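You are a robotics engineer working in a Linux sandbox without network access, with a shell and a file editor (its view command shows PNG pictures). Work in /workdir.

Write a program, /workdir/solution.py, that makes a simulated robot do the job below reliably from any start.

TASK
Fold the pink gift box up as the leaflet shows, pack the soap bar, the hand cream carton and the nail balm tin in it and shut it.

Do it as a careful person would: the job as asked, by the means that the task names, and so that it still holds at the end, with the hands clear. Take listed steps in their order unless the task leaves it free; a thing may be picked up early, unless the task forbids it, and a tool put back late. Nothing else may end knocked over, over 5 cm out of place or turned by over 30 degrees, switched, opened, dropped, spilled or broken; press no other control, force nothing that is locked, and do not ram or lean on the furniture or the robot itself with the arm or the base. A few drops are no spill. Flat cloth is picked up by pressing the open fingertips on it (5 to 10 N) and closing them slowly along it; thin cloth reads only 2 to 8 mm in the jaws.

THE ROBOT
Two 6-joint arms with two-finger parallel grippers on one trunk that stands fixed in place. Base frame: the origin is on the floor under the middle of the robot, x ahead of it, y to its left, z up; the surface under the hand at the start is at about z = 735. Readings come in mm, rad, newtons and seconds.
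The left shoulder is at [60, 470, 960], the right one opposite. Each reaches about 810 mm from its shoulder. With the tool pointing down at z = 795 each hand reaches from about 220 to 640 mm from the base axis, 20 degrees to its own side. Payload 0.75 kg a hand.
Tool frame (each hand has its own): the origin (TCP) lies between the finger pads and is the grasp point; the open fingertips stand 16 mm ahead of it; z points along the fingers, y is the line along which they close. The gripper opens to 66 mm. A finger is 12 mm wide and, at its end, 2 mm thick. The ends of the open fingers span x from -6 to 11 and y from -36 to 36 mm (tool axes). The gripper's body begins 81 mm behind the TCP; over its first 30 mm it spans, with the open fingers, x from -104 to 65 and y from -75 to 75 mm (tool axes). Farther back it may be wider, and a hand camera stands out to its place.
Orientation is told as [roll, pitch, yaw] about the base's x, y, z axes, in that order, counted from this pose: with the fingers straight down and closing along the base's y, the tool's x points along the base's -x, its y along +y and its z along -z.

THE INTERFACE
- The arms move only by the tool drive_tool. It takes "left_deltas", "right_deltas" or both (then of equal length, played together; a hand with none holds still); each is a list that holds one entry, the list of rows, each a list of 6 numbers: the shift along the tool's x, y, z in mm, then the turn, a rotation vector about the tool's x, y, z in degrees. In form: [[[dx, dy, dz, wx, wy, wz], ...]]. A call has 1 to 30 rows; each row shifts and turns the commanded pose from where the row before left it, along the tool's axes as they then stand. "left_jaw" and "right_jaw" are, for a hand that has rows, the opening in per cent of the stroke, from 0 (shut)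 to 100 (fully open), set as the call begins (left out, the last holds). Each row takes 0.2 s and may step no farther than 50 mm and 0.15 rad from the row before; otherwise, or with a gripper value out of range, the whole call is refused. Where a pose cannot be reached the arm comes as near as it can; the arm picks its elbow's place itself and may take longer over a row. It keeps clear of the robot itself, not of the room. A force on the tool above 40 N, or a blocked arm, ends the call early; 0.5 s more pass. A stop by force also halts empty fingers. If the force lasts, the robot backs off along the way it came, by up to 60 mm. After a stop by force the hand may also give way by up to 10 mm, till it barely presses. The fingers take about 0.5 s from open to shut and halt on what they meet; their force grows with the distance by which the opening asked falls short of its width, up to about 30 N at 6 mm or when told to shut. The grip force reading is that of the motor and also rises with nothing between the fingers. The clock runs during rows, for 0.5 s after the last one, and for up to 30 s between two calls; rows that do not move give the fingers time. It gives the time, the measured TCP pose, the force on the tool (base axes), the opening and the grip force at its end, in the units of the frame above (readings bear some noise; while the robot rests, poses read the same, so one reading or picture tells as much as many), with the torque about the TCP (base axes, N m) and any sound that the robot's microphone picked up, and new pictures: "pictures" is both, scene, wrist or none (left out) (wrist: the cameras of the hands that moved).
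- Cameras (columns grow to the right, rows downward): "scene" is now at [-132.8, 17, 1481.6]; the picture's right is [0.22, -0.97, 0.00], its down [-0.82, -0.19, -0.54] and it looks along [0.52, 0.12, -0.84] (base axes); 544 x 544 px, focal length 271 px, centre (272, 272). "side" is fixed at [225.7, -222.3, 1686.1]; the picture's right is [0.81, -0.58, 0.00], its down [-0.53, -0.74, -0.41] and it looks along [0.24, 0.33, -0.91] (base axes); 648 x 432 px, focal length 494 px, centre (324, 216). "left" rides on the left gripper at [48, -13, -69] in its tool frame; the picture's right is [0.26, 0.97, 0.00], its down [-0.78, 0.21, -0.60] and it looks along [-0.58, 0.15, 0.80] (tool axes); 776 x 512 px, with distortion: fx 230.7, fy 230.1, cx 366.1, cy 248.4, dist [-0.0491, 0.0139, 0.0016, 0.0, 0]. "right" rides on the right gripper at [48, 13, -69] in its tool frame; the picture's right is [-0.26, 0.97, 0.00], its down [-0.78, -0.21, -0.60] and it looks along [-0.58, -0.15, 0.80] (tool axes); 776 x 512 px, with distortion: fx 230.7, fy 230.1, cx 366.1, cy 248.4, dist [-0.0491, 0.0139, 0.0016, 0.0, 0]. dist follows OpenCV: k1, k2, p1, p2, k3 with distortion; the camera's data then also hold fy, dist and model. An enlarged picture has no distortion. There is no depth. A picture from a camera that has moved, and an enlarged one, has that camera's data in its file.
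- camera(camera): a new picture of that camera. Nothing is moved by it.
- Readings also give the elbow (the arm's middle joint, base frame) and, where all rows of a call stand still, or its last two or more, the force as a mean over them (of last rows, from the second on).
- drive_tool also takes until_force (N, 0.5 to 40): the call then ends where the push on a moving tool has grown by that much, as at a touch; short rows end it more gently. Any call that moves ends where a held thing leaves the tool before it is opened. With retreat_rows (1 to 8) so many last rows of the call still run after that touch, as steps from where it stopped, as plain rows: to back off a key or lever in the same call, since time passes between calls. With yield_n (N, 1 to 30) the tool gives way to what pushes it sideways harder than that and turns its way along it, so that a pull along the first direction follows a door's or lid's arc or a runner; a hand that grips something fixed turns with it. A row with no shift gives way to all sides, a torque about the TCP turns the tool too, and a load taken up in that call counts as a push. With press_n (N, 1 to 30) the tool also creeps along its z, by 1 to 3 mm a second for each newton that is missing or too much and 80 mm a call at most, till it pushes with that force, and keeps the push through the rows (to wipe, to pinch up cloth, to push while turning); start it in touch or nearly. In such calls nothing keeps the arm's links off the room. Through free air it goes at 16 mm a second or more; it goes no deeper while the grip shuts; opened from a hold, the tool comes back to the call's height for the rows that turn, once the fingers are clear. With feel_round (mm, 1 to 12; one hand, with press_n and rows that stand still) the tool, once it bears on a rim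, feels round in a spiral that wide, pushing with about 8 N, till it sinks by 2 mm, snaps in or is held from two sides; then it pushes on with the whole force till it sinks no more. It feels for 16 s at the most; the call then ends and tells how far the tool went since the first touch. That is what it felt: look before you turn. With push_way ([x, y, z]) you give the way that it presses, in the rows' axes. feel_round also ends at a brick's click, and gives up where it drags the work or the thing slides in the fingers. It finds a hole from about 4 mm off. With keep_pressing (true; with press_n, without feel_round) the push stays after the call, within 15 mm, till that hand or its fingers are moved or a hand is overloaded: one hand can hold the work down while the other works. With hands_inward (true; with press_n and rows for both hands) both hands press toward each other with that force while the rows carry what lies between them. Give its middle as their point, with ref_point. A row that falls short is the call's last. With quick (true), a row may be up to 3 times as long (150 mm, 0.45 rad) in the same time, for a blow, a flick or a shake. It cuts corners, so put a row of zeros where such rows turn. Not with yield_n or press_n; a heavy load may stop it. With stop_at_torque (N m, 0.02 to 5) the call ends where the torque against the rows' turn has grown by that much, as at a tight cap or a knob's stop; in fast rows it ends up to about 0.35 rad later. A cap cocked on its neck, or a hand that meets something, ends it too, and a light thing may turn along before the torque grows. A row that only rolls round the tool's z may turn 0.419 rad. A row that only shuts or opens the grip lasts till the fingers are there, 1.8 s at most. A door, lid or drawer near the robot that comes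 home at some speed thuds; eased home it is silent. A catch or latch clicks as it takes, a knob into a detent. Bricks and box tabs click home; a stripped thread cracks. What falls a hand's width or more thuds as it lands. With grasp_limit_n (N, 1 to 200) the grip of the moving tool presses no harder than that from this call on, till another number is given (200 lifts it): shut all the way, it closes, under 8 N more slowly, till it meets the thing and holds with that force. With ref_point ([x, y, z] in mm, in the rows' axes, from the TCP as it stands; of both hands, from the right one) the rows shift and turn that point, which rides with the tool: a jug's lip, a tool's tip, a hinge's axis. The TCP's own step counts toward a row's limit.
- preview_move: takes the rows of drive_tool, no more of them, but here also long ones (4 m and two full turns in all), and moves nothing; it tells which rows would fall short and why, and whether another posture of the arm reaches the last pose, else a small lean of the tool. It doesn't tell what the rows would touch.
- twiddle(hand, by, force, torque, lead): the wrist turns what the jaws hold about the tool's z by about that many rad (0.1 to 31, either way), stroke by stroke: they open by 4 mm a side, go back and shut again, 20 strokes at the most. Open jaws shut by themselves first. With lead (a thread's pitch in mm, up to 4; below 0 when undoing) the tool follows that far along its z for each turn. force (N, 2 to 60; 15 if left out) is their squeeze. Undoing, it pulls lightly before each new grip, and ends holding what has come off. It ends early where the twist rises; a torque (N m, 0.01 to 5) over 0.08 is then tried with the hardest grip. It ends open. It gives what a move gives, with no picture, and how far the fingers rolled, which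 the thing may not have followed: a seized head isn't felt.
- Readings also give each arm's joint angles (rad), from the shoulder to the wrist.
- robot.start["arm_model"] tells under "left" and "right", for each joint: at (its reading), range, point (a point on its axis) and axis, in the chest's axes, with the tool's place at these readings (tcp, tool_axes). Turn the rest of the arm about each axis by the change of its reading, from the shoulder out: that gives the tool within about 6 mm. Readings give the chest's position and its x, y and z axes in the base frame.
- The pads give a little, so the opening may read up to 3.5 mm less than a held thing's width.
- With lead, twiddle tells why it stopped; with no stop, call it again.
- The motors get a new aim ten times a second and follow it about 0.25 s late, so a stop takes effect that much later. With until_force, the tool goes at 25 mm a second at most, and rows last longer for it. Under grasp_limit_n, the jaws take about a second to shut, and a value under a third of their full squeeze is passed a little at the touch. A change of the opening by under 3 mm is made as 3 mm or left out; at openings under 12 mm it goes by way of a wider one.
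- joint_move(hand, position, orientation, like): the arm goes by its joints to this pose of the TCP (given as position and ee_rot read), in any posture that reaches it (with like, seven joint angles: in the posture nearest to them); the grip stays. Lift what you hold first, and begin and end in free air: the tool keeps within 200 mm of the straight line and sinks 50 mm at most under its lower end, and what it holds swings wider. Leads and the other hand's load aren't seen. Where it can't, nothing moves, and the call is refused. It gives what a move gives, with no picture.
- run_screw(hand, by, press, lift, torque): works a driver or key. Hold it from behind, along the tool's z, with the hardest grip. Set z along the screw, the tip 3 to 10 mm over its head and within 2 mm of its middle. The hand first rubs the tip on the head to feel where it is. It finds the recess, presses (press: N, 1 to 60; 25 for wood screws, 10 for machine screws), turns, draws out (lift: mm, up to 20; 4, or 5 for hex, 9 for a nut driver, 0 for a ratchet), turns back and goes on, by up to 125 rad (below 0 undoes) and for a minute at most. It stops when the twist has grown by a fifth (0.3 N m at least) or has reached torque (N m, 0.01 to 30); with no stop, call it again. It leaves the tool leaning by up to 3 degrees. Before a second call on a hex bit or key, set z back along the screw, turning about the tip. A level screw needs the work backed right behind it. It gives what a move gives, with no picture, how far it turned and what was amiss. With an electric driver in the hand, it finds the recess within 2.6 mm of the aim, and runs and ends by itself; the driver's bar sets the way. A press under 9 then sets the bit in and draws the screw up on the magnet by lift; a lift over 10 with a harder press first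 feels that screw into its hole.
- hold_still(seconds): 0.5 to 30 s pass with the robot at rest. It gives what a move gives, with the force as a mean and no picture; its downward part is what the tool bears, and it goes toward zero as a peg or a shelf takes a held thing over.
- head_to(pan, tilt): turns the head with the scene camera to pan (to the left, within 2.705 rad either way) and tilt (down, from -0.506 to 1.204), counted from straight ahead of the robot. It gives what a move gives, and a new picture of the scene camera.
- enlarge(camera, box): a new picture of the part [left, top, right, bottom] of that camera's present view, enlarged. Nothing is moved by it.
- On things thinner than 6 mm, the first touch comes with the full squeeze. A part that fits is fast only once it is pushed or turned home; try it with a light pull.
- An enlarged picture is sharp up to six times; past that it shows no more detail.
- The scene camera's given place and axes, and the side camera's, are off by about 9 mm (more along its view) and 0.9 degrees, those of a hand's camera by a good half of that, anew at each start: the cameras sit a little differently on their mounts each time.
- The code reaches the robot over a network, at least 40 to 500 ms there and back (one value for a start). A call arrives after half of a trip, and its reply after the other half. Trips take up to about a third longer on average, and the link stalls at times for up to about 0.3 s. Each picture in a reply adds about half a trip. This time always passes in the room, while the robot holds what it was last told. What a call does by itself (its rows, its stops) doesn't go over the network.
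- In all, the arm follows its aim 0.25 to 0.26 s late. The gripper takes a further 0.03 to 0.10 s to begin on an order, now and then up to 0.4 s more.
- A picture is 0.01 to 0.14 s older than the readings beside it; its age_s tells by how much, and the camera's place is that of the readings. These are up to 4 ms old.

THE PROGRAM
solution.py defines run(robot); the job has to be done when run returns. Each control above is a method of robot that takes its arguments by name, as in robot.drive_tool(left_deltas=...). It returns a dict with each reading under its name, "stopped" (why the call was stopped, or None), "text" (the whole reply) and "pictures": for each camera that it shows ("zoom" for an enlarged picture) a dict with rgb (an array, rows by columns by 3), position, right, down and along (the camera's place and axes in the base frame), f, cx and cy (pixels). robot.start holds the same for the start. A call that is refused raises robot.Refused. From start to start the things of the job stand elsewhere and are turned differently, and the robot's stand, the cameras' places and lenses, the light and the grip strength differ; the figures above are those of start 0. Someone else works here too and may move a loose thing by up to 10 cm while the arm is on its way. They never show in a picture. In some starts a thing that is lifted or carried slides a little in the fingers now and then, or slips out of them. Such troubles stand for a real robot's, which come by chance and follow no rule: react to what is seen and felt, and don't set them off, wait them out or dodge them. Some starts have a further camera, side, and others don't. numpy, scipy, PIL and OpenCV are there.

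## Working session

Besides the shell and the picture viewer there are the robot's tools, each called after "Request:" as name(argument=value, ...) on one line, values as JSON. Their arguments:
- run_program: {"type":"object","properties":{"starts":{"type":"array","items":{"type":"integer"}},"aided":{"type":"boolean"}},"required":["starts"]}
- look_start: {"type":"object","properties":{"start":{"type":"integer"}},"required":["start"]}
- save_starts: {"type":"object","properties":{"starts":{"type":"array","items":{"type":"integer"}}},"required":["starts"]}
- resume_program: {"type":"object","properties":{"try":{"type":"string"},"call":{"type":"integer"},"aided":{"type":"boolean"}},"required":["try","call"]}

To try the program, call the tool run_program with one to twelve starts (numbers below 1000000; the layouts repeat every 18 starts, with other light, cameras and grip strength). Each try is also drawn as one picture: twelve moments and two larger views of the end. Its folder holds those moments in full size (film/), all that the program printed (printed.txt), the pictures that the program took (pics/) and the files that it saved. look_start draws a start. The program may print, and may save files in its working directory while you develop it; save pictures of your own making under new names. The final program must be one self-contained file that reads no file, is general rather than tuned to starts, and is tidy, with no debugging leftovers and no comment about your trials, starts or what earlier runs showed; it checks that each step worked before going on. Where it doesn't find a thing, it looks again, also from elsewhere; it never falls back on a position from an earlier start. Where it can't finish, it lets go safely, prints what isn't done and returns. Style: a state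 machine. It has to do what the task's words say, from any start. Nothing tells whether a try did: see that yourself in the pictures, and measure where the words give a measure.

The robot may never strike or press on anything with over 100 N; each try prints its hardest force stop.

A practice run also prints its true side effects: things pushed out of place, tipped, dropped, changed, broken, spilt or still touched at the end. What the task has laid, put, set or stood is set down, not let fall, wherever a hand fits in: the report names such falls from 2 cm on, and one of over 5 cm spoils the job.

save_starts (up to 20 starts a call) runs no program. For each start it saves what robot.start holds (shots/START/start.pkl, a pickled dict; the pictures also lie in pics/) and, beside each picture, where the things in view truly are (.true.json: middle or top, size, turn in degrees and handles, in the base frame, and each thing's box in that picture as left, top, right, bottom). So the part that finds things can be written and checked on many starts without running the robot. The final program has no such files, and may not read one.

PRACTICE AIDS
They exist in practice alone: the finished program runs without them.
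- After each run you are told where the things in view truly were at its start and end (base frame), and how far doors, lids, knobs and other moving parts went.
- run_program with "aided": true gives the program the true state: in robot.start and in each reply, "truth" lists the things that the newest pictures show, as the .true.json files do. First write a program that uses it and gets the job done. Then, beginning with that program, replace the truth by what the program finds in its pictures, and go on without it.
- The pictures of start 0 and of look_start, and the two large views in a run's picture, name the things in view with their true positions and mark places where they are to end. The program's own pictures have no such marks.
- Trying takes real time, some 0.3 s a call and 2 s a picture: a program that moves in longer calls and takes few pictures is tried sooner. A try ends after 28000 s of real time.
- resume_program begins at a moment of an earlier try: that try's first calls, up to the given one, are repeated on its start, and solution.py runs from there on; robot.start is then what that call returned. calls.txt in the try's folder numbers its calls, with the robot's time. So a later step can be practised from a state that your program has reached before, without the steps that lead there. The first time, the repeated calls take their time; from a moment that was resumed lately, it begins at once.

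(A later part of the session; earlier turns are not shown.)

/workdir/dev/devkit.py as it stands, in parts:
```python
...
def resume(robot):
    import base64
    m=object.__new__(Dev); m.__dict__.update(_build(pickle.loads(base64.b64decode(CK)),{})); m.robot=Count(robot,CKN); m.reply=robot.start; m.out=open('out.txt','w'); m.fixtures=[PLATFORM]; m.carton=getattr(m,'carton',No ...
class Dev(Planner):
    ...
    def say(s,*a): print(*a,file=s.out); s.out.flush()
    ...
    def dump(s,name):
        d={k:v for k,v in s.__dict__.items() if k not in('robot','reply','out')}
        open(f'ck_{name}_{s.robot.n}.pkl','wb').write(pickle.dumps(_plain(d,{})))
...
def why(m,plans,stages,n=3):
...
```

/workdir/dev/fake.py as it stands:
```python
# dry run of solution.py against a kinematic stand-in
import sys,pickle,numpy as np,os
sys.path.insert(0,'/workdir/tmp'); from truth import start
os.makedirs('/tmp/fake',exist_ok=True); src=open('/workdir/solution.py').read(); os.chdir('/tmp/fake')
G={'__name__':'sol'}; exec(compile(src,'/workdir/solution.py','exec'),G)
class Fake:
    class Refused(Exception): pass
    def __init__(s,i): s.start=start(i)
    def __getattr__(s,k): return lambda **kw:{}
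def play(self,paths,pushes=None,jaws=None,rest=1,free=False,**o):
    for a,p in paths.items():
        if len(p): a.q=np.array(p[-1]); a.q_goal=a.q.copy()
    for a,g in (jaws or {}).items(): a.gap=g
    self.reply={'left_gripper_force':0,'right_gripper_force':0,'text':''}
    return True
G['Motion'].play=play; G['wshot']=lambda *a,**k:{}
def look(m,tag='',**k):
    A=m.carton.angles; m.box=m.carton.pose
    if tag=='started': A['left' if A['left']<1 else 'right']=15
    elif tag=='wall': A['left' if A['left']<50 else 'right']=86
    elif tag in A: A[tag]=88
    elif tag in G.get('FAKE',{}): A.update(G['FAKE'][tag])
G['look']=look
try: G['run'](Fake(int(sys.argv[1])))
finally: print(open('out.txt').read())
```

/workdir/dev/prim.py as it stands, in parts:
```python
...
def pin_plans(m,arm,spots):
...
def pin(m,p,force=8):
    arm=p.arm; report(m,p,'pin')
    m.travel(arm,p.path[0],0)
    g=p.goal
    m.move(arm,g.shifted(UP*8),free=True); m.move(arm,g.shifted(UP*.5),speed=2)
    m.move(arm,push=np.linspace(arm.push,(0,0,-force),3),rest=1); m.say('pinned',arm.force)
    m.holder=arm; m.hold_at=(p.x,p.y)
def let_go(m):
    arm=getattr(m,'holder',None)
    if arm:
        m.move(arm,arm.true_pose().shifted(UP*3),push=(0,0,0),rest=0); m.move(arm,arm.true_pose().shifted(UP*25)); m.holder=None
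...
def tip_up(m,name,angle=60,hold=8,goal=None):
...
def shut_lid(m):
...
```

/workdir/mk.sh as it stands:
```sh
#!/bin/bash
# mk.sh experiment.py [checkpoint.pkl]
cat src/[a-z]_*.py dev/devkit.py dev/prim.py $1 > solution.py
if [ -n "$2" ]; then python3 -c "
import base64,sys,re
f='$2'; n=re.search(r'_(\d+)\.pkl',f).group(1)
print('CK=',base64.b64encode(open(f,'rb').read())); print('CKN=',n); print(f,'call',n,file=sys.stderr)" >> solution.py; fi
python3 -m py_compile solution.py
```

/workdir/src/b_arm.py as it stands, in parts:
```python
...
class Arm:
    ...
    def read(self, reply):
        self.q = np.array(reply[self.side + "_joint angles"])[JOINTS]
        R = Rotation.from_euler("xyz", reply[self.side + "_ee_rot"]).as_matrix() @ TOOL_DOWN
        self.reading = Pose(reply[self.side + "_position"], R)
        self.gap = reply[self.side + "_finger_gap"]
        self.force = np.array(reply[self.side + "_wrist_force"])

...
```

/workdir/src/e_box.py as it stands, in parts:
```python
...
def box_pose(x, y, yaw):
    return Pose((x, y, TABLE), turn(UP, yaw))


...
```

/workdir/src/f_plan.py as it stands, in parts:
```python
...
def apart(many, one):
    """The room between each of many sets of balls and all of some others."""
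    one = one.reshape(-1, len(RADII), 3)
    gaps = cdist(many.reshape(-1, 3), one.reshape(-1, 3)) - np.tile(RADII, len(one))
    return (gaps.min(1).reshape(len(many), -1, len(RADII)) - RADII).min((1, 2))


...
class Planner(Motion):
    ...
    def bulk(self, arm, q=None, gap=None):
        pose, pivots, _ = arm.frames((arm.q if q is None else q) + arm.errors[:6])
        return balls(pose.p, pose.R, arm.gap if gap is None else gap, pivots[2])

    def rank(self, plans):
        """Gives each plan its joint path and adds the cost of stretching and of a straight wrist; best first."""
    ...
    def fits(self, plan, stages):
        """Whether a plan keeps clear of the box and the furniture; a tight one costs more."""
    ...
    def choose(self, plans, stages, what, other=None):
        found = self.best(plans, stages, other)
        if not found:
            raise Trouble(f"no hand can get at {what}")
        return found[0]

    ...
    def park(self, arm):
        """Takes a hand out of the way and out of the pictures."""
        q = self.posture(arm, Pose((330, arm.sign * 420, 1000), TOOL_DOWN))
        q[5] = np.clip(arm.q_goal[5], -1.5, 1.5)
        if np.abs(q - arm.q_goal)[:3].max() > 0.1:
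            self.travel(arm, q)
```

```bash
cd /workdir && cat dev/prim.py
```

```text
def axes_of(z,y):
    z=unit(z); y=unit(y-z*(y@z)); return np.c_[cross(y,z),y,z]
def report(m,p,tag): m.say(tag,p.arm.side,{k:round(float(v),1) for k,v in p.__dict__.items() if k not in('arm','poses','path','effort','bulk') and np.isscalar(v)},'q',p.path[0],p.path[-1])
def grip(m,arm): return m.reply[arm.side+'_gripper_force']
def pointing(azimuth,lean): return vec(cosd(azimuth)*sind(lean),sind(azimuth)*sind(lean),-cosd(lean))
SKIN=Solid(finger_corners(1,0,60)).edge_points(1.5)
def skin(finger,gap): return (SKIN+(0,gap/2,0))*(1,finger,1)
def overlap(points,carton,name):
    "how far points stand through a panel from its outer side"
    local=carton.frame(name).inv()(points)
    edges=PANEL_EDGES[name]
    inside=(local[:,:2]@edges[:,:2].T+edges[:,2]<0).all(1)
    return local[inside,2].max(initial=-FAR)+CARD/2
PANEL_EDGES={n:ConvexHull(p[3]).equations for n,p in PANELS.items()}
def press_on(carton,name,spot,R,finger,gap):
    "the tool pose at which one finger, its tip over `spot`, just touches the panel's outer face"
    names=(name,) if isinstance(name,str) else name
    frame=carton.frame(names[0])
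    pose=tool_pose(frame(vec(*spot,0)),R,TIP+(0,finger*(gap/2+.4),0))
    points=pose(skin(finger,gap))
    if gap<1: points=np.vstack([points,pose(skin(-finger,gap))])
    return pose.shifted(-frame.R[:,2]*max(overlap(points,carton,n) for n in names if n==names[0] or carton.angles['inner']<3))
def start_wall(m,name):
    s=-1 if name=='left' else 1
    def pose(y,pitch,flip,roll,gap,a=5.5,z=CARD):
        R=turn((0,-s,0),roll)@turn((1,0,0),pitch)@axes_of(-UP,vec(flip*s,0,0))
        down=R.T@-UP
        at=vec(3.5+4.85*np.sign(down[0])*(abs(pitch)>3),-flip*(gap/2-0.4),16)
        return m.carton.pose@tool_pose((s*(86-a),y,z),R,at)
    ROLL=30
    plans=[Plan(arm,[pose(y,pitch,flip,-2,66,9,25),pose(y,pitch,flip,-2,66,9),pose(y,pitch,flip,ROLL/2,56),pose(y,pitch,flip,ROLL,54)],(66,66,56,54),(pitch/20)**2+(y/40)**2,y=y,pitch=pitch,flip=flip)
        for arm in m.arms.values() for y in(-30,0,30) for pitch in range(-36,37,12) for flip in(1,-1)]
    touch=('floor',name,name+' front ear',name+' back ear')
    stages=[Stage(m.carton.bent({name:a}),touch) for a in(0,0,18,33)]
    p=m.choose(plans,stages,name); report(m,p,name); arm=p.arm
    P=lambda *a,**k:pose(p.y,p.pitch,p.flip,*a,**k)
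    def tips():
        T=m.carton.pose.inv()@arm.true_pose(); c=[T(finger_corners(f,arm.gap)[:4]) for f in(-p.flip,p.flip)]
        return [k[k[:,2].argmin()] for k in c]
    def log(t): m.say(t,*tips(),m.carton.pose.R.T@arm.force,arm.gap,grip(m,arm))
    let_go(m); m.park(m.other(arm))
    m.travel(arm,p.path[0],61)
    inward=-s*m.carton.pose.R[:,0]
    m.move(arm,P(2.5,61,2,10),free=True); log('hover')
    m.move(arm,P(2.5,61,2),speed=2,rest=0)
    m.move(arm,push=np.linspace(arm.push,(0,0,-4),3),rest=1); log('inner'); zi=tips()[0][2]
    m.move(arm,P(-4,61,2,4.3),speed=5,push=(0,0,-3)); log('outer'); zo=tips()[1][2]
    level=np.degrees((zo+0.4-zi)/60); m.say('level',level)
    for extra in(0,3,6,9):
        m.move(arm,P(-4,61,11+extra,4.3),speed=3,push=2*inward-2*UP); log('slid')
        if s*tips()[1][0]<136.5: break
    a=86-s*tips()[0][0]
    m.move(arm,P(level,61,a),speed=5,push=2*inward-7*UP); log('level')
    m.move(arm,jaw=57,rest=2); log('closed')
    a=86-s*tips()[0][0]
    m.move(arm,P(8,58,a),speed=5,push=-7*UP); log(8)
    m.move(arm,P(ROLL,56,a),speed=5,jaw=53.5); log(ROLL); wshot(m,arm,'up')
    m.robot.hold_still(seconds=4)
    m.move(arm,P(ROLL,66,a+2),jaw=66,rest=1,push=(0,0,0))
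    m.move(arm,P(ROLL,66,a+2,30))
    look(m,'started')
TIPS=np.vstack([finger_corners(1,0)[:4],finger_corners(-1,0)[:4]])
def pin_plans(m,arm,spots):
    plans=[]; both=np.vstack([skin(1,0),skin(-1,0)])-TIP
    for lean in(0,15,27,38,48,60):
        for az in range(0,360,30) if lean else(0,):
          for yaw in range(0,360,45):
            R=axes_of(pointing(az,lean),vec(cosd(yaw),sind(yaw),0))
            at=TIPS[(TIPS@R.T)[:,2].argmin()]
            for x,y,c,*wall in spots:
                if wall:
                    inward=vec(0,1,0) if wall[0]=='front' else vec(-np.sign(x),0,0)
                    if R[:,2]@inward<0.5: continue
                    pts=both@R.T; pts=pts[np.abs(pts@inward+12)<(3.3 if wall[0]=='front' else 1.2)]
                    g=m.carton.pose@tool_pose((x,y,53),R,TIP+R.T@pts[pts[:,2].argmin()])
                elif lean>50: continue
                else: g=m.carton.pose@tool_pose((x,y,CARD),R,at)
                plans.append(Plan(arm,[g.shifted(UP*25),g.shifted(UP*(5 if wall else 0))],0,(lean/(70 if wall else 40))**2+c,x=x,y=y,lean=lean,az=az,yaw=yaw,goal=g))
    return plans
def pin(m,p,force=8):
    arm=p.arm; report(m,p,'pin')
    m.travel(arm,p.path[0],0)
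    g=p.goal
    m.move(arm,g.shifted(UP*8),free=True); m.move(arm,g.shifted(UP*.5),speed=2)
    m.move(arm,push=np.linspace(arm.push,(0,0,-force),3),rest=1); m.say('pinned',arm.force)
    m.holder=arm; m.hold_at=(p.x,p.y)
def let_go(m):
    arm=getattr(m,'holder',None)
    if arm:
        m.move(arm,arm.true_pose().shifted(UP*3),push=(0,0,0),rest=0); m.move(arm,arm.true_pose().shifted(UP*25)); m.holder=None
def team(m,build,spots,flat,what):
    "build(arms) -> plans, stages"
    import time; t0=time.process_time()
    plans,stages=build(list(m.arms.values()))
    holder=getattr(m,'holder',None)
    works=[p for arm in m.arms.values() for p in m.best([p for p in plans if p.arm is arm],stages,count=16)]
    if not works: why(m,plans,stages); raise Trouble('no hand for '+what)
    moving=Stage(m.carton,flat); moving.shunned=np.vstack([moving.shunned]+[s.everything[i%2::2] for i,s in enumerate(stages)]); 
    moving.everything=moving.shunned=moving.shunned[moving.shunned[:,2]>TABLE+CARD+1]
    t1=time.process_time()
    cost,p,h=m.pair(works,m.rank([p for arm in m.arms.values() for p in pin_plans(m,arm,spots)]),[moving,moving])
    m.say('planning',round(t1-t0,1),round(time.process_time()-t1,1),'cost',cost)
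    if holder and any(np.hypot(x-m.hold_at[0],y-m.hold_at[1])<1 for x,y,*c in spots) and m.clearance(holder.true_pose().shifted(UP*6),holder.gap,m.bulk(holder)[-7:],moving)>0:
        keep=m.best([q for q in build([m.other(holder)])[0]],stages,m.bulk(holder))
        if keep and keep[0].cost<cost+2: report(m,keep[0],what+' (kept)'); return keep[0]
    if h is None: raise Trouble('no hold for '+what)
    worker=p.arm
    let_go(m); m.park(worker); pin(m,h)
    look(m,'held')
    plans,stages=build([worker])
    p=m.choose(plans,stages,what,m.bulk(h.arm)); report(m,p,what); m.say('apart',apart(p.bulk[None],m.bulk(h.arm))); return p
import copy
FLOOR_SPOTS=[(x,y,0) for x in(-60,-20,20,60) for y in(-35,0,35)]
def push_wall(m,name,top=144,hold=10):
    s=-1 if name=='left' else 1; gap=30
    def build(arms):
        c=m.carton; a0=c.angles[name]; plans=[]
        angles=[a0,a0,a0,30,50,72,95,120,top]
        states=[c.bent({name:a}) for a in angles]
        for lean in(12,22,32,42):
          for skew in(-60,-40,-20,0,20,40,60):
            for twist in(-25,0,25):
              for flip in(1,-1):
                R=c.pose.R@axes_of(pointing(90+90*s+skew,lean),flip*s*vec(cosd(twist),sind(twist),0))
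                inward=-s*c.pose.R[:,0]
                corners=finger_corners(flip,gap,20); tip,rise=corners[:4]@R.T,(corners[4:]-corners[:4])@R.T/20
                k=((tip+10*rise)@(inward+UP)).argmax()
                ramp=np.degrees(np.arctan2(-rise[k]@inward,rise[k,2]))
                if ramp<5: continue
                depth=(min(20,52.5*sind(a0)-3.5)-(tip[k,2]-tip[:,2].min()))/rise[k,2]
                at=R.T@(tip[k]+depth*rise[k])
                def edge(c,bias): return tool_pose(c.frame(name)(vec(s*(138.5-bias),0,-CARD/2)),R,at)
                out=edge(c,0).shifted(-(9+depth*np.tan(np.radians(ramp)))*inward)
                poses=[out.shifted(UP*25),out]+[edge(st,3) for st in states[2:5]]+[press_on(st,name,(s*127,0),R,flip,gap) for st in states[5:]]
                for y in(-35,0,35):
                    ps=[p.shifted(c.pose.R[:,1]*y) for p in poses]
                    plans+=[Plan(arm,ps,gap,(max(0,30-ramp)/15)**2+(skew/60)**2+(twist/30)**2+(y/50)**2,y=y,lean=lean,skew=skew,twist=twist,flip=flip,ramp=ramp) for arm in arms]
        return plans,[Stage(st,(name,name+' front ear',name+' back ear')) for st in states]
    p=team(m,build,FLOOR_SPOTS,('floor',),name); arm=p.arm
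    m.travel(arm,p.path[0],gap)
    m.move(arm,p.poses[1].shifted(UP*6),free=True); m.move(arm,p.poses[1],speed=3); m.move(arm,p.poses[2],speed=3)
    m.move(arm,*p.poses[3:5],speed=4); m.move(arm,*p.poses[5:],speed=6)
    m.robot.hold_still(seconds=hold); m.say(m.carton.pose.R.T@arm.force); wshot(m,arm,'top')
    m.move(arm,*p.poses[-2:-5:-1],speed=10)
    m.move(arm,p.poses[-4].shifted(UP*45))
    look(m,'wall')
FLAT_SPOTS=[(x,y,0) for x in(-50,0,50) for y in(-145,-90,0,90,150)]
def clamp(carton,name,spot,inward,pitch,flip):
    "tool pose with the fingertips on both faces of a panel at `spot`, pointing along `inward` turned by pitch"
    F=carton.frame(name); n=F.R[:,2]
    return tool_pose(F(vec(*spot,0)),turn(n,pitch)@axes_of(F.R@vec(*inward,0),flip*n))
def swivel_ear(m,name,top=148,hold=10):
    wall=PANELS[name][0]; s=-1 if wall=='left' else 1; e=-1 if 'front' in name else 1
    def build(arms):
        c=m.carton; plans=[]; a0=c.angles[name]
        angles=[a0,a0,30,60,90,120,top,90]
        states=[c.bent({name:a}) for a in angles]
        for pitch in(-30,-20,-10,0,10,20,30):
            for flip in(1,-1):
                poses=[clamp(st,name,(s*121,e*94),(-s,0),pitch,flip) for st in states]
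                for i in(0,-1): poses[i]=poses[i].shifted(-poses[i].R[:,2]*35)
                plans+=[Plan(arm,poses,[24,24,2,2,2,2,2,16],(pitch/30)**2,pitch=pitch,flip=flip) for arm in arms]
        return plans,[Stage(st,(name,)) for st in states]
    p=team(m,build,FLAT_SPOTS,('floor','front','rim','inner','back','lid','left wing','right wing','flap'),name); arm=p.arm
    c=m.carton
    P=lambda a:clamp(c.bent({name:a}),name,(s*121,e*94),(-s,0),p.pitch,p.flip)
    m.travel(arm,p.path[0],24)
    m.move(arm,p.poses[1],speed=10,free=True)
    m.move(arm,jaw=0,rest=2); m.say('clamped',arm.gap,grip(m,arm))
    m.move(arm,*[P(a) for a in np.linspace(c.angles[name],top,16)[1:]],speed=22); m.say(c.pose.R.T@arm.force,arm.gap)
    m.robot.hold_still(seconds=hold); wshot(m,arm,'top')
    m.move(arm,*[P(a) for a in np.linspace(top,88,6)[1:]],speed=26,rest=0)
    m.move(arm,jaw=16)
    m.move(arm,p.poses[-1],speed=12)
    look(m,name)
def tip_up(m,name,angle=60,hold=8,goal=None):
    "clamps a side wall and pitches the box about the front or back crease"
    e=-1 if name=='front' else 1
    c=m.carton; there=Carton(goal or c.pose,c.angles)
    def pitched(a):
        return Carton(pivot(there.pose((0,e*59.5,CARD/2)),there.pose.R[:,0],-e*a)@there.pose,{**c.angles,name:max(a,c.angles[name])})
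    states=[c,c,there,pitched(angle/2),pitched(angle),there]
    plans=[]; 
    for wall,s in(('left',-1),('right',1)):
        own=[]
        for pitch in range(-50,51,10):
            for flip in(1,-1):
              for y in(-15,0,15):
                poses=[clamp(st,wall,(s*120,y),(-s,0),pitch,flip) for st in states]
                for i in(0,-1): poses[i]=poses[i].shifted(-poses[i].R[:,2]*35)
                own+=[Plan(arm,poses,[24,24,2,2,2,16],(pitch/50)**2+(y/30)**2,pitch=pitch,flip=flip,s=s,y=y,wall=wall) for arm in m.arms.values()]
        plans+=m.best(own,[Stage(st,(wall,)) for st in states])
    p=min(plans,key=lambda p:p.cost); arm=p.arm; wall=p.__dict__.pop('wall'); report(m,p,'tip up')
    P=lambda st:clamp(st,wall,(p.s*120,p.y),(-p.s,0),p.pitch,p.flip)
    let_go(m); m.park(m.other(arm)); m.travel(arm,p.path[0],24)
    m.move(arm,p.poses[1],speed=10,free=True)
    m.move(arm,jaw=0,rest=2); m.say('clamped',arm.gap,grip(m,arm))
    if goal: m.move(arm,P(there).shifted(UP*2),speed=10); m.carton=there; look(m,'dragged')
    if angle:
        m.move(arm,*[P(pitched(a)) for a in np.linspace(0,angle,8)[1:]],speed=14); m.say(c.pose.R.T@arm.force,arm.gap)
        m.robot.hold_still(seconds=hold); wshot(m,arm,'top')
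        m.move(arm,*[P(pitched(a)) for a in np.linspace(angle,0,8)[1:]],speed=14)
    m.move(arm,jaw=16)
    m.move(arm,p.poses[-1],speed=12)
    look(m,'tipped')
BACK_SPOTS=[(x,y,(y>100)*3) for x in(-65,-30,30,65) for y in(30,85,150)]
BACK_FLAT=('floor','back','lid','left wing','right wing','flap')
def curled(c,front,curl): return c.bent({'front':front,'rim':min(90,curl),'inner':max(0,curl-90)})
def raise_front(m):
    GAP=44; SLOT=10; SLOTS=[10,10,10,7,7,30,30]
    def build(arms):
        c=m.carton; a0=c.angles['front']; plans=[]
        lift=[c.bent({'front':a}) for a in (a0,a0,a0,a0+12,a0+24,68,76)]
        bend=[curled(c,*k) for k in((78,0),(70,14),(58,35),(46,58),(35,82),(40,45),(40,45))]
        for x in(-20,0,20):
          for lean in(0,12):
            for pitch in(-30,-15,0,15,30):
              for flip in(1,-1):
                poses=[]
                def axes(tilt): return c.pose.R@turn((1,0,0),tilt)@turn((0,1,0),pitch)@axes_of(-UP,vec(0,flip,0))
                for st in lift:
                    k=(st.angles['front']-a0)/(76-a0)
                    depth=14+10*k
                    poses.append(tool_pose(st.frame('inner')(vec(x+60*np.tan(np.radians(pitch)),-167.1+2*(1-k),0)),axes(lean*(1-k)),TIP+vec(0,-flip*(GAP/2-.4+.095*depth),-depth)))
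                poses[1]=poses[1].shifted(c.pose.R@vec(0,-10-14*np.tan(np.radians(lean+5)),0)); poses[0]=poses[1].shifted(UP*30)
                for st,slot in zip(bend,SLOTS):
                    d=8-5*st.angles['rim']/90
                    A,B=st.frame('front')(vec(x,-111.5+d,CARD/2)),st.frame('inner')(vec(x,-167.1,-CARD/2))
                    v=c.pose.R.T@(B-A)
                    tilt=np.degrees(np.arctan2(-v[1],v[2])-np.arcsin((slot-.8)/np.linalg.norm(v))-.095/cosd(pitch))
                    poses.append(tool_pose(A,axes(tilt),TIP+vec(0,flip*(slot/2-.4),0)))
                poses[-2]=clamp(bend[-2],'inner',(x,-140),(0,1),pitch,flip)
                poses[-1]=poses[-2].shifted(-poses[-2].R[:,2]*55)
                plans+=[Plan(arm,poses,[GAP]*7+SLOTS,((12-lean)/20)**2+(pitch/30)**2,x=x,lean=lean,pitch=pitch,flip=flip) for arm in arms]
        return plans,[Stage(st,('inner','rim','front')) for st in lift+bend]
    p=team(m,build,BACK_SPOTS,BACK_FLAT,'front'); arm=p.arm
    def log(t): m.say(t,m.tip(arm),m.carton.pose.R.T@arm.force,arm.gap,grip(m,arm)); wshot(m,arm)
    m.travel(arm,p.path[0],GAP)
    m.move(arm,p.poses[1],speed=8,free=True); m.move(arm,p.poses[2],speed=4)
    m.move(arm,*p.poses[3:7],speed=6); log('up')
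    m.move(arm,p.poses[6].shifted(-p.flip*p.poses[6].R[:,1]*(GAP-SLOT-8)/2),speed=12,jaw=SLOT+8,rest=0)
    m.move(arm,p.poses[7],speed=8); m.move(arm,jaw=SLOT); log('deep')
    for i in range(8,12): m.move(arm,p.poses[i],speed=12,jaw=p.gaps[i]); log(i)
    m.robot.hold_still(seconds=8); log('bent')
    m.move(arm,p.poses[12],speed=14,jaw=30); m.move(arm,p.poses[13],speed=12)
    look(m,'raised')
def roll_front(m,trace=False):
    def build(arms):
        c=m.carton; a0=c.angles['front']; b0=c.angles['rim']+c.angles['inner']; plans=[]
        # front, curl, radius, gap
        KEYS=[(a0-10,b0,39,0),(a0-10,b0,39,0),(a0+4,b0+6,39,0),(76,b0+18,39,16),(84,72,40,36),(86,92,40,60),(88,115,40,60),(90,135,41,46),(90,152,42,32),(90,166,42,20),(90,180,42,8)]
        states=[curled(c,*k[:2]) for k in KEYS]
        for x in(-40,-15,15,40):
            for pitch in(-30,-15,0,15,30):
              for flip in(1,-1):
                R=c.pose.R@turn((0,1,0),pitch)@axes_of(-UP,vec(0,flip,0))
                poses=[press_on(st,'inner',(x,-116.2-k[2]),R,flip,k[3]) for k,st in zip(KEYS,states)]
                poses[0]=poses[0].shifted(UP*30)
                plans+=[Plan(arm,poses,[k[3] for k in KEYS],(pitch/30)**2,x=x,pitch=pitch,flip=flip) for arm in arms]
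        return plans,[Stage(st,('front','rim','inner','left front ear','right front ear')) for st in [c,c]+states[2:]]
    p=team(m,build,BACK_SPOTS,BACK_FLAT,'roll'); arm=p.arm
    def log(t): m.say(t,m.tip(arm,TIP+(0,p.flip*arm.gap/2,0)),m.carton.pose.R.T@arm.force,arm.gap,grip(m,arm),m.reply['text'][-100:] if 'click' in m.reply['text'] else ''); wshot(m,arm)
    m.travel(arm,p.path[0],0)
    m.move(arm,p.poses[1],speed=8,free=True)
    for i in range(2,len(p.poses)): m.move(arm,p.poses[i],speed=7,jaw=p.gaps[i],rest=0); trace and log(i)
    m.move(arm,jaw=0,rest=3); log('pinch')
    return p,log
def lock_tabs(m,arm):
    L=m.other(arm)
    m.move(arm,jaw=0,rest=3,grasp_limit_n=4)
    let_go(m)
    r=m.robot.camera(camera=arm.side); m.carton=truth_carton(r,m.carton).bent({'front':89.7,'rim':74,'inner':106}); m.box=m.carton.pose
    c=m.carton; plans=[]
    for lean in(0,15,27,38):
        for az in (150,180,210):
          for yaw in (0,180):
            R=axes_of(pointing(az+180,lean),vec(cosd(yaw),sind(yaw),0))
            for x in(-70,-50):
                g=c.pose@tool_pose((x,-56,55),R)
                plans.append(Plan(L,[g.shifted(UP*25),g],0,(lean/40)**2,x=x,lean=lean,az=az,yaw=yaw))
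    st=Stage(c,('front','rim','inner','left front ear'))
    p=m.choose(plans,[st,st],'top',m.bulk(arm)); report(m,p,'top')
    m.travel(L,p.path[0],0)
    m.move(L,p.poses[1].shifted(UP*5),free=True); m.settle(L,p.poses[1].shifted(UP*3),0.8)
    m.move(L,p.poses[1],speed=2)
    m.move(L,push=np.linspace(L.push,(0,0,-12),3),rest=1)
    m.move(L,p.poses[0],push=(0,0,0))
    m.move(arm,jaw=30,rest=3,grasp_limit_n=200)
    m.move(arm,arm.true_pose(arm.q_goal).shifted(UP*65),speed=12)
    look(m,'locked')
FRONT_SPOTS=[(x,y,0,'side') for x in(-86,86) for y in(-25,10)]
def fork_lift(c,name,spot,R,flip,gap,angles):
    poses=[]
    for k,a in enumerate(angles):
        depth=16+8*max(0,k-2)/(len(angles)-3)
        poses.append(tool_pose(c.bent({'back':a}).frame(name)(vec(*spot,0)),R,TIP+vec(0,flip*(gap/2-.4+.095*depth),-depth)))
    poses[1]=poses[1].shifted(c.pose.R@vec(0,18,0)); poses[0]=poses[1].shifted(UP*35)
    return poses
def fold_wing(m,name,top=152,hold=10):
    s=-1 if 'left' in name else 1; GAP=44
    def build(arms):
        c=m.carton; plans=[]; b0=c.angles['back']; a0=c.angles[name]
        backs=[b0,b0,b0,b0+(84-b0)/3,b0+2*(84-b0)/3,84]
        turns=[c.bent({'back':84,name:a,'flap':-10*(a>140)}) for a in (a0,30,60,90,120,top,90)]
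        for pitch in(0,10,20,30):
            for flip in(1,-1):
                poses=[clamp(st,name,(s*116,194),(0,-1),-s*pitch,-flip) for st in turns]
                poses=fork_lift(c,name,(s*117,207),turn(c.pose.R[:,0],6)@poses[0].R,flip,GAP,backs)+poses
                plans+=[Plan(arm,poses,[GAP]*6+[2]*6+[20],((pitch-20)/15)**2,pitch=pitch,flip=flip) for arm in arms]
        return plans,[Stage(st,(name,'flap','lid')) for st in [c.bent({'back':b}) for b in backs]+turns]
    p=team(m,build,FRONT_SPOTS,('floor',),name); arm=p.arm
    c=m.carton.bent({'back':84})
    def P(a): return clamp(c.bent({name:a}),name,(s*116,194),(0,-1),-s*p.pitch,-p.flip)
    def log(t): m.say(t,m.tip(arm),m.carton.pose.R.T@arm.force,arm.gap,grip(m,arm)); wshot(m,arm)
    m.travel(arm,p.path[0],GAP)
    m.move(arm,p.poses[1],speed=10,free=True)
    m.move(arm,*p.poses[2:6],speed=9); log('lifted')
    m.move(arm,p.poses[6],speed=12,jaw=0,rest=2); log('clamped')
    m.move(arm,*[P(a) for a in np.linspace(c.angles[name],top,16)[1:]],speed=22)
    m.robot.hold_still(seconds=hold); log('top')
    m.move(arm,*[P(a) for a in np.linspace(top,90,6)[1:]],speed=26,rest=0)
    m.move(arm,jaw=20)
    m.move(arm,P(90).shifted(UP*50),speed=12)
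    look(m,name)
def bend_flap(m,top=100):
    GAP=44
    def build(arms):
        c=m.carton; plans=[]; b0=c.angles['back']
        backs=[b0,b0,b0,b0+(75-b0)/3,b0+2*(75-b0)/3,75]
        turns=[c.bent({'back':b,'flap':a}) for b,a in ((75,0),(62,28),(b0+3,55),(b0,78),(b0,top),(b0,58),(b0,58))]
        for x in(-35,0,35):
          for pitch in(-40,-20,0,20,40):
            for flip in(1,-1):
                poses=[clamp(st,'flap',(x,248),(0,-1),pitch,-flip) for st in turns]
                poses[-1]=poses[-1].shifted(-poses[-1].R[:,2]*45)
                poses=fork_lift(c,'flap',(x-21*np.tan(np.radians(pitch)),269.3),turn(c.pose.R[:,0],15)@poses[0].R,flip,GAP,backs)+poses
                plans+=[Plan(arm,poses,[GAP]*6+[2]*5+[24]*2,(pitch/40)**2,x=x,pitch=pitch,flip=flip) for arm in arms]
        return plans,[Stage(st,('flap',)) for st in [c.bent({'back':b}) for b in backs]+turns]
    p=team(m,build,FRONT_SPOTS,('floor',),'flap'); arm=p.arm
    def log(t): m.say(t,m.tip(arm),m.carton.pose.R.T@arm.force,arm.gap,grip(m,arm)); wshot(m,arm)
    m.travel(arm,p.path[0],GAP)
    m.move(arm,p.poses[1],speed=10,free=True)
    m.move(arm,*p.poses[2:6],speed=9)
    m.move(arm,p.poses[6],speed=12,jaw=0,rest=2); log('clamped')
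    m.move(arm,*p.poses[7:11],speed=14); log('top')
    m.move(arm,p.poses[9],p.poses[11],speed=20,rest=0); m.move(arm,jaw=24); m.move(arm,p.poses[12],speed=14)
    look(m,'flap bent')
def roll_flap(m,top=165):
    def build(arms):
        c=m.carton; b0=c.angles['back']; a0=c.angles['flap']; plans=[]
        KEYS=[(b0-5,a0,0),(b0-5,a0,0),(b0,a0+2,0),((b0+84)/2,a0+5,0),(84,a0+12,20),(86,95,48),(86,115,48),(86,135,32),(86,152,20),(86,top,2+35*sind(top))]
        states=[c.bent({'back':k[0],'flap':k[1]}) for k in KEYS]
        for x in(-35,0,35):
            for pitch in(-40,-20,0,20,40):
              for flip in(1,-1):
                R=c.pose.R@turn((0,1,0),pitch)@axes_of(-UP,vec(0,-flip,0))
                poses=[press_on(st,'flap',(x,224+33),R,flip,k[2]) for k,st in zip(KEYS,states)]
                poses[0]=poses[0].shifted(UP*30)
                plans+=[Plan(arm,poses,[k[2] for k in KEYS],(pitch/30)**2,x=x,pitch=pitch,flip=flip) for arm in arms]
        return plans,[Stage(st,('flap','lid')) for st in [c,c]+states[2:]]
    p=team(m,build,FRONT_SPOTS,('floor',),'roll flap'); arm=p.arm
    def log(t): m.say(t,m.tip(arm,TIP+(0,p.flip*arm.gap/2,0)),m.carton.pose.R.T@arm.force,arm.gap,grip(m,arm)); wshot(m,arm)
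    m.travel(arm,p.path[0],0)
    m.move(arm,p.poses[1],speed=8,free=True)
    for i in range(2,len(p.poses)):
        m.move(arm,p.poses[i],speed=8,jaw=p.gaps[i],rest=0)
        if i in(4,5,7,9): log(i)
    m.robot.hold_still(seconds=8)
    m.move(arm,p.poses[-1].shifted(-m.carton.pose.R[:,1]*18),jaw=60,speed=8)
    m.move(arm,p.poses[-1].shifted(UP*70-m.carton.pose.R[:,1]*18),speed=8)
    look(m,'flap rolled')
SHUT=np.vstack([finger_corners(1,0,20),finger_corners(-1,0,20)])
def flank(R,way):
    "the shut fingers' foremost tip corner along `way` and how far their flank overhangs that way, in degrees"
    tip,root=SHUT[[0,1,2,3,8,9,10,11]]@R.T,SHUT[[4,5,6,7,12,13,14,15]]@R.T
    k=((tip+root)@way).argmax(); rise=root[k]-tip[k]
    return R.T@tip[k],np.degrees(np.arctan2(rise@way,rise[2]))
def shut_lid(m):
    c=m.carton; b0,l0=c.angles['back'],c.angles['lid']; f0=c.angles['flap']; Y=c.pose.R[:,1]
    KEYS=[(b0,l0,f0,22)]*3+[(b0+(90-b0)*k,l0,f0,22) for k in(1/3,2/3,1)]+[(91,l0+(46-l0)*k,f0,22) for k in(1/3,2/3,1)]+[(90,48,f0,55),(90,62,f0,55),(90,62,103,55),(90,76,97,55),(90,91,90,55)]
    states=[c.bent({'back':b,'lid':l,'flap':f}) for b,l,f,d in KEYS]
    plans=[]
    for back in(-15,0,15):
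      for side in(-45,-30,-15,0,15,30,45):
        for yaw in(0,90,180,270):
            R=c.pose.R@turn((0,1,0),side)@turn((1,0,0),-back)@axes_of(-UP,vec(cosd(yaw),sind(yaw),0))
            at,flare=flank(R,-Y); poses=[]
            for (b,l,f,d),st in zip(KEYS,states):
                if b+l-90<flare+10: poses.append(tool_pose(st.frame('lid')(vec(0,224,-CARD/2))+d*c.pose.R@vec(0,sind(max(flare,b+l-90)),-cosd(max(flare,b+l-90))),R,at))
                else: poses.append(press_on(st,'lid',(0,224-d),R,1,0))
            phi=b0+l0+f0-90
            poses[1]=poses[1].shifted(Y*(12+max(0,45*(np.tan(np.radians(flare))*cosd(phi)-sind(phi))))); poses[0]=poses[1].shifted(UP*70)
            for x in(-45,0,45):
                plans+=[Plan(arm,[p.shifted(c.pose.R[:,0]*x) for p in poses],0,(side/45)**2+((back-5)/30)**2,x=x,back=back,side=side,yaw=yaw) for arm in m.arms.values()]
    stages=[Stage(st,('lid','flap')) for st in states]
    works=[p for arm in m.arms.values() for p in m.best([p for p in plans if p.arm is arm],stages,count=16)]
    if not works: why(m,plans,stages)
    tucks=[]
    way=[c.pose.inv()(states[10].bent({'flap':f}).frame('flap')(vec(0,269.3,-CARD/2))) for f in np.linspace(f0,105,5)]
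    way=[way[0]+(0,-14,20),way[0]+(0,-14,-12)]+[vec(0,w[1],max(57.5,w[2]-12+2*k)) for k,w in enumerate(way)]
    for lean in(15,27,38,50):
      for side in(-45,-30,-15,0,15,30,45):
        for yaw in range(0,360,45):
            R=c.pose.R@turn((0,1,0),side)@turn((1,0,0),lean)@axes_of(-UP,vec(cosd(yaw),sind(yaw),0))
            at,flare=flank(R,Y)
            if not -30<flare<6: continue
            low=(R@at)[2]-(TIPS@R.T)[:,2].min()
            for x in(-40,0,40):
                tucks+=[Plan(arm,[tool_pose(c.pose(w+(x,0,low)),R,at) for w in way],0,(side/45)**2+((flare+8)/15)**2+low/3,x=x,lean=lean,side=side,yaw=yaw,flare=flare) for arm in m.arms.values()]
    tstage=[Stage(states[11],('flap','front','rim','inner','left front ear','right front ear'))]*len(way)
    full={id(w):w.bulk for w in works}
    for w in works: w.bulk=w.bulk[9:13]
    cost,p,t=m.pair(works,m.rank(tucks),tstage)
    if p is None:
        for w in works: report(m,w,'work')
        why(m,tucks,tstage); m.say([apart(np.array([h.bulk[-1] for h in m.rank(tucks) if h.arm is not w.arm and m.fits(h,tstage)]),w.bulk).max() for w in works])
    report(m,p,'push'); report(m,t,'tuck'); m.say(cost,np.array(way))
    A,B=p.arm,t.arm
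    moving=Stage(states[9]); moving.everything=moving.shunned=np.vstack([s.everything for s in stages[5:10]])
    h=m.choose(pin_plans(m,B,[(x,y,0,'side') for x in(-86,86) for y in(-40,-28)]),[moving]*2,'hold',full[id(p)][:10])
    let_go(m); m.park(A); pin(m,h)
    def log(arm,t): m.say(t,m.tip(A),c.pose.R.T@A.force,m.tip(B),c.pose.R.T@B.force); wshot(m,arm)
    m.travel(A,p.path[0],0)
    m.move(A,p.poses[1],speed=12,free=True); m.move(A,*p.poses[2:6],speed=9); log(B,'upright')
    m.move(A,*p.poses[6:8],speed=7); log(B,'31'); m.move(A,p.poses[8],speed=4); log(B,'46'); m.move(A,p.poses[9],speed=6); log(B,'slid')
    m.move(B,B.true_pose().shifted(UP*4),push=(0,0,0),rest=0); m.move(B,B.true_pose().shifted(-40*B.true_pose().R[:,2])); m.holder=None
    m.move(A,p.poses[10],speed=4); log(B,'62'); m.carton=states[10]
    m.travel(B,t.path[0],0); m.move(B,t.poses[1],speed=8,free=True); log(B,'ready'); m.p,m.t=p,t; m.dump('ready')
    m.move(B,*t.poses[2:5],speed=4); log(B,'half'); m.move(B,*t.poses[5:],speed=3); log(B,'in')
    m.move(A,p.poses[12],speed=3); log(B,'76')
    m.move(B,t.poses[-1].shifted(c.pose.R@vec(0,-25,10)),speed=8); log(B,'off')
    m.move(A,p.poses[13],speed=3); log(B,'shut'); m.move(A,push=(0,0,-6)); log(B,'pressed')
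    m.move(A,p.poses[13].shifted(UP*50),push=(0,0,0),speed=6); look(m,'free'); m.robot.hold_still(seconds=20); look(m,'later')
```

```bash
cd /workdir && cat > dev/e23.py <<'E'
def run(robot):
    m=resume(robot)
    tip_up(m,'back',0,goal=box_pose(335,20,-68)); m.dump('out')
    shut_lid(m)
E
./mk.sh dev/e23.py runs/029_start5/ck_flap_328.pkl && time python3 dev/fake.py 5 2>&1 | cut -c1-240 | tail -40
```

```text
tip up left {'cost': 0.0, 'room': 25.7, 'pitch': 0.0, 'flip': -1.0, 's': -1.0, 'y': 0.0} q [1.  0.5 1.7 0.  1.  1. ] [1.  0.5 1.7 0.  1.  1.4]
clamped 0 0
push left {'cost': 2.1, 'room': 7.3, 'x': -45.0, 'back': 15.0, 'side': -30.0, 'yaw': 90.0} q [ 0.4  0.7  1.2  0.7  1.2 -1.1] [ 0.8  0.5  1.9  1.   0.6 -1.2]
tuck right {'cost': 1.1, 'room': 13.8, 'x': 40.0, 'lean': 15.0, 'side': 0.0, 'yaw': 0.0, 'flare': -1.5} q [ 1.3  0.4  1.8 -0.3  0.8 -2. ] [ 1.2  0.6  1.7 -0.3  0.7 -2.1]
2.640090923588654 [[ -0.  -95.8 108.6]
 [ -0.  -95.8  76.6]
 [  0.  -81.8  76.6]
 [  0.  -76.7  69.2]
 [  0.  -69.5  63.3]
 [  0.  -60.7  59.4]
 [  0.  -50.8  57.6]]

Traceback (most recent call last):
  File "/workdir/dev/fake.py", line 24, in <module>
    try: G['run'](Fake(int(sys.argv[1])))
         ~~~~~~~~^^^^^^^^^^^^^^^^^^^^^^^^
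  File "/workdir/solution.py", line 1377, in run
    shut_lid(m)
    ~~~~~~~~^^^
  File "/workdir/solution.py", line 1360, in shut_lid
    h=m.choose(pin_plans(m,B,[(x,y,0,'side') for x in(-86,86) for y in(-40,-28)]),[moving]*2,'hold',full[id(p)][:10])
  File "/workdir/solution.py", line 756, in choose
    raise Trouble(f"no hand can get at {what}")
sol.Trouble: no hand can get at holdruns/029_start5/ck_flap_328.pkl call 328

real	0m1.998s
user	0m1.758s
sys	0m0.222s
```

```bash
cd /workdir && python3 - <<'E'
s=open('dev/prim.py').read()
s=s.replace("    h=m.choose(pin_plans(m,B,[(x,y,0,'side') for x in(-86,86) for y in(-40,-28)]),[moving]*2,'hold',full[id(p)][:10])","    hp=pin_plans(m,B,[(x,y,0,'side') for x in(-86,86) for y in(-40,-28)]); why(m,hp,[moving]*2); m.say([apart(q.bulk[None],full[id(p)][:10])[0].round() for q in m.rank(hp) if m.fits(q,[moving]*2)])\n    h=m.choose(hp,[moving]*2,'hold',full[id(p)][:10])")
open('dev/prim.py','w').write(s)
E
./mk.sh dev/e23.py runs/029_start5/ck_flap_328.pkl && time python3 dev/fake.py 5 2>&1 | cut -c1-240 | tail -24 | head -12
```

```text
 [  0.  -69.5  63.3]
 [  0.  -60.7  59.4]
 [  0.  -50.8  57.6]]
why: ranked 144 of 288
   right {'cost': 0.9, 'x': 86.0, 'y': -40.0, 'lean': 48.0, 'az': 180.0, 'yaw': 180.0} q [ 0.7  0.6  1.9  1.2  0.8 -0.5] [ 0.7  0.6  1.9  1.2  0.8 -0.6]
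    table,fix,forefix,finger,body,fore [ 57.1  54.   27.   -5.5  16.1 130.5] [1 0 0 1 1 1]
   right {'cost': 0.8, 'x': 86.0, 'y': -40.0, 'lean': 48.0, 'az': 180.0, 'yaw': 90.0} q [0.7 0.6 1.9 1.2 0.8 1. ] [0.7 0.6 1.9 1.2 0.8 1. ]
    table,fix,forefix,finger,body,fore [ 31.9  54.   27.   -7.7   8.5 132.7] [1 0 0 1 1 1]
   right {'cost': 0.8, 'x': 86.0, 'y': -40.0, 'lean': 48.0, 'az': 180.0, 'yaw': 45.0} q [0.7 0.6 1.9 1.1 0.8 1.6] [0.7 0.6 1.9 1.2 0.8 1.6]
    table,fix,forefix,finger,body,fore [ 34.5  54.   27.   -8.4   8.4 131.6] [1 0 0 0 1 1]
[]
runs/029_start5/ck_flap_328.pkl call 328

real	0m2.066s
user	0m2.147s
sys	0m0.091s
```

```bash
cd /workdir && python3 - <<'E'
s=open('dev/prim.py').read()
a=s.index("    hp=pin_plans(m,B,"); b=s.index("    let_go(m); m.park(A); pin(m,h)")
s=s[:a]+"""    moving.everything=moving.shunned=np.vstack([s.everything for s in stages[5:8]])
    hp=pin_plans(m,B,[(x,y,0,'side') for x in(-86,86) for y in(-36,-28)]); why(m,hp,[stages[0],moving])
    h=m.choose(hp,[stages[0],moving],'hold',full[id(p)][:10])
"""+s[b:]
open('dev/prim.py','w').write(s)
E
./mk.sh dev/e23.py runs/029_start5/ck_flap_328.pkl && time python3 dev/fake.py 5 2>&1 | cut -c1-240 | tail -32
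```

```text
clamped 0 0
push left {'cost': 2.1, 'room': 7.3, 'x': -45.0, 'back': 15.0, 'side': -30.0, 'yaw': 90.0} q [ 0.4  0.7  1.2  0.7  1.2 -1.1] [ 0.8  0.5  1.9  1.   0.6 -1.2]
tuck right {'cost': 1.1, 'room': 13.8, 'x': 40.0, 'lean': 15.0, 'side': 0.0, 'yaw': 0.0, 'flare': -1.5} q [ 1.3  0.4  1.8 -0.3  0.8 -2. ] [ 1.2  0.6  1.7 -0.3  0.7 -2.1]
2.640090923588654 [[ -0.  -95.8 108.6]
 [ -0.  -95.8  76.6]
 [  0.  -81.8  76.6]
 [  0.  -76.7  69.2]
 [  0.  -69.5  63.3]
 [  0.  -60.7  59.4]
 [  0.  -50.8  57.6]]
why: ranked 144 of 288
   right {'cost': 0.8, 'x': 86.0, 'y': -28.0, 'lean': 48.0, 'az': 180.0, 'yaw': 45.0} q [0.7 0.6 1.8 1.1 0.8 1.7] [0.7 0.6 1.8 1.2 0.8 1.6]
    table,fix,forefix,finger,body,fore [ 34.5  54.   27.    6.7   7.4 129. ] [1 0 0 1 1 1]
   right {'cost': 0.8, 'x': 86.0, 'y': -36.0, 'lean': 48.0, 'az': 180.0, 'yaw': 45.0} q [0.7 0.6 1.8 1.1 0.8 1.7] [0.7 0.6 1.8 1.2 0.8 1.6]
    table,fix,forefix,finger,body,fore [ 34.5  54.   27.    6.7   8.2 130.7] [1 0 0 1 1 1]
   right {'cost': 0.8, 'x': 86.0, 'y': -36.0, 'lean': 48.0, 'az': 180.0, 'yaw': 180.0} q [ 0.7  0.6  1.9  1.1  0.8 -0.5] [ 0.7  0.6  1.8  1.2  0.8 -0.6]
    table,fix,forefix,finger,body,fore [ 57.1  54.   27.    6.7  16.1 129.4] [1 0 0 1 1 1]
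pin right {'cost': 1.9, 'room': 6.7, 'x': 86.0, 'y': -28.0, 'lean': 48.0, 'az': 180.0, 'yaw': 45.0} q [0.7 0.6 1.8 1.1 0.8 1.7] [0.7 0.6 1.8 1.2 0.8 1.6]
pinned [ 3.4  2.8 -0.3]
upright [-49.   64.  140.7] [-0.9 -0.5  7.8] [ 74.3 -27.5  55.1] [-1.3  4.2 -0.3]
31 [-45.   13.3 131.5] [-0.9 -0.5  7.8] [ 74.3 -27.5  55.1] [-1.3  4.2 -0.3]
46 [-45.   -5.7 117. ] [-0.9 -0.5  7.8] [ 74.3 -27.5  55.1] [-1.3  4.2 -0.3]
slid [-45.1  18.6  93.8] [-0.9 -0.5  7.8] [ 74.3 -27.5  55.1] [-1.3  4.2 -0.3]
62 [-45.    9.9  82.8] [-0.9 -0.5  7.8] [104.  -27.5  85.8] [-1.3  4.2 -0.3]
ready [-45.    9.9  82.8] [-0.9 -0.5  7.8] [  39.6 -100.5   77.8] [-1.3  4.2 -0.3]
half [-45.    9.9  82.8] [-0.9 -0.5  7.8] [ 39.6 -74.2  64.6] [-1.3  4.2 -0.3]
in [-45.    9.9  82.8] [-0.9 -0.5  7.8] [ 39.6 -55.4  58.9] [-1.3  4.2 -0.3]
76 [-45.1   4.1  69.8] [-0.9 -0.5  7.8] [ 39.6 -55.4  58.9] [-1.3  4.2 -0.3]
off [-45.1   4.1  69.8] [-0.9 -0.5  7.8] [ 39.6 -80.4  68.9] [-1.3  4.2 -0.3]
shut [-45.1   1.6  55.2] [-0.9 -0.5  7.8] [ 39.6 -80.4  68.9] [-1.3  4.2 -0.3]
pressed [-45.1   1.6  55.2] [-0.9 -0.5  7.8] [ 39.6 -80.4  68.9] [-1.3  4.2 -0.3]
runs/029_start5/ck_flap_328.pkl call 328

real	0m2.138s
user	0m2.236s
sys	0m0.069s
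```

Request:
resume_program(try="029_start5", call=328, aided=true)

```text
start 5: the program ran to its end; ended at 924 s after 53 calls; force stops 0; side effects: gift box front is still touched; gift box lid is still touched; picture: runs/030_start5/film.png
truly, at the start (base frame, mm): pink gift box middle [344.0, 34.0, 736.0], turned -71.0 degrees; soap bar middle [568.0, -235.0, 749.0], turned 152.0 degrees; pink gift box inside top [345.0, 34.0, 737.0], turned -71.0 degrees; hand cream carton middle [470.0, -223.0, 749.0], turned -126.0 degrees; nail balm tin middle [517.0, -309.0, 748.0], turned 146.0 degrees; gift goods tray middle [513.0, -252.0, 739.0], turned 146.0 degrees; pink gift box back wall middle [425.0, 62.0, 736.0], turned to -0.0 degrees (shut 90.0, open 0.0); pink gift box front wall middle [263.0, 6.0, 736.0], turned to -0.0 degrees (shut 90.0, open 0.0); pink gift box left side middle [307.0, 140.0, 736.0], turned to -0.0 degrees (shut 90.0, open 0.0); pink gift box wall top middle [236.0, -4.0, 736.0], turned to -0.0 degrees (shut 90.0, open 0.0); pink gift box left back ear middle [387.0, 167.0, 736.0], turned to 0.0 degrees (shut 90.0, open 0.0); pink gift box right side middle [380.0, -72.0, 736.0], turned to -0.0 degrees (shut 90.0, open 0.0); pink gift box left front ear middle [225.0, 111.0, 736.0], turned to -0.0 degrees (shut 90.0, open 0.0); pink gift box right back ear middle [460.0, -44.0, 736.0], turned to 0.0 degrees (shut 90.0, open 0.0); pink gift box inner wall middle [209.0, -13.0, 736.0], turned to -0.0 degrees (shut 90.0, open 0.0); pink gift box right front ear middle [298.0, -100.0, 736.0], turned to -0.0 degrees (shut 90.0, open 0.0)
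truly, at the end (base frame, mm): pink gift box middle [276.0, -39.0, 736.0], turned -52.0 degrees; soap bar middle [568.0, -235.0, 749.0], turned 152.0 degrees; pink gift box inside top [276.0, -38.0, 737.0], turned -52.0 degrees; hand cream carton middle [470.0, -223.0, 749.0], turned -126.0 degrees; nail balm tin middle [517.0, -309.0, 748.0], turned 146.0 degrees; pink gift box left lid wing middle [278.0, 70.0, 842.0], turned to 85.7 degrees (shut 90.0, open 0.0); pink gift box wall top middle [230.0, -74.0, 788.0], turned to 87.2 degrees (shut 90.0, open 0.0); pink gift box lid middle [345.0, 16.0, 838.0], turned to 24.8 degrees (shut 90.0, open 0.0); pink gift box inner wall middle [232.0, -72.0, 763.0], turned to 92.0 degrees (shut 90.0, open 0.0); pink gift box front wall middle [228.0, -75.0, 762.0], turned to 89.5 degrees (shut 90.0, open 0.0); pink gift box lid flap middle [335.0, 8.0, 908.0], turned to 50.8 degrees (shut 90.0, open 0.0); pink gift box right front ear middle [265.0, -118.0, 762.0], turned to 89.6 degrees (shut 90.0, open 0.0); pink gift box right side middle [328.0, -106.0, 762.0], turned to 90.5 degrees (shut 90.0, open 0.0); pink gift box back wall middle [332.0, 6.0, 759.0], turned to 61.5 degrees (shut 90.0, open 0.0); pink gift box right back ear middle [357.0, -49.0, 761.0], turned to 88.6 degrees (shut 90.0, open 0.0); pink gift box left side middle [223.0, 29.0, 762.0], turned to 89.6 degrees (shut 90.0, open 0.0)
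truly, parts that move: pink gift box back wall turns from 90 (shut) to 0 (open) degrees: -0 at the start, -0.8 to 90.5 on the way, 61.5 at the end; pink gift box front wall turns from 90 (shut) to 0 (open) degrees: -0 at the start, -0 to 89.7 on the way, 89.5 at the end; pink gift box left side turns from 90 (shut) to 0 (open) degrees: -0 at the start, -0 to 90.5 on the way, 89.6 at the end; pink gift box wall top turns from 90 (shut) to 0 (open) degrees: -0 at the start, -0 to 88.4 on the way, 87.2 at the end; pink gift box left back ear turns from 90 (shut) to 0 (open) degrees: 0 at the start, 0 to 90.1 on the way, 88 at the end; pink gift box right side turns from 90 (shut) to 0 (open) degrees: -0 at the start, -0 to 90.6 on the way, 90.5 at the end; pink gift box left front ear turns from 90 (shut) to 0 (open) degrees: -0 at the start, -0 to -0 on the way, -0 at the end; pink gift box right back ear turns from 90 (shut) to 0 (open) degrees: 0 at the start, 0 to 90.1 on the way, 88.6 at the end
HALT None ["right hand out of reach, approached as far as the arm can: row 17 (row 17: the arm can't take that pose from this posture; short by 19.0 mm and 0.087 rad)"]
```

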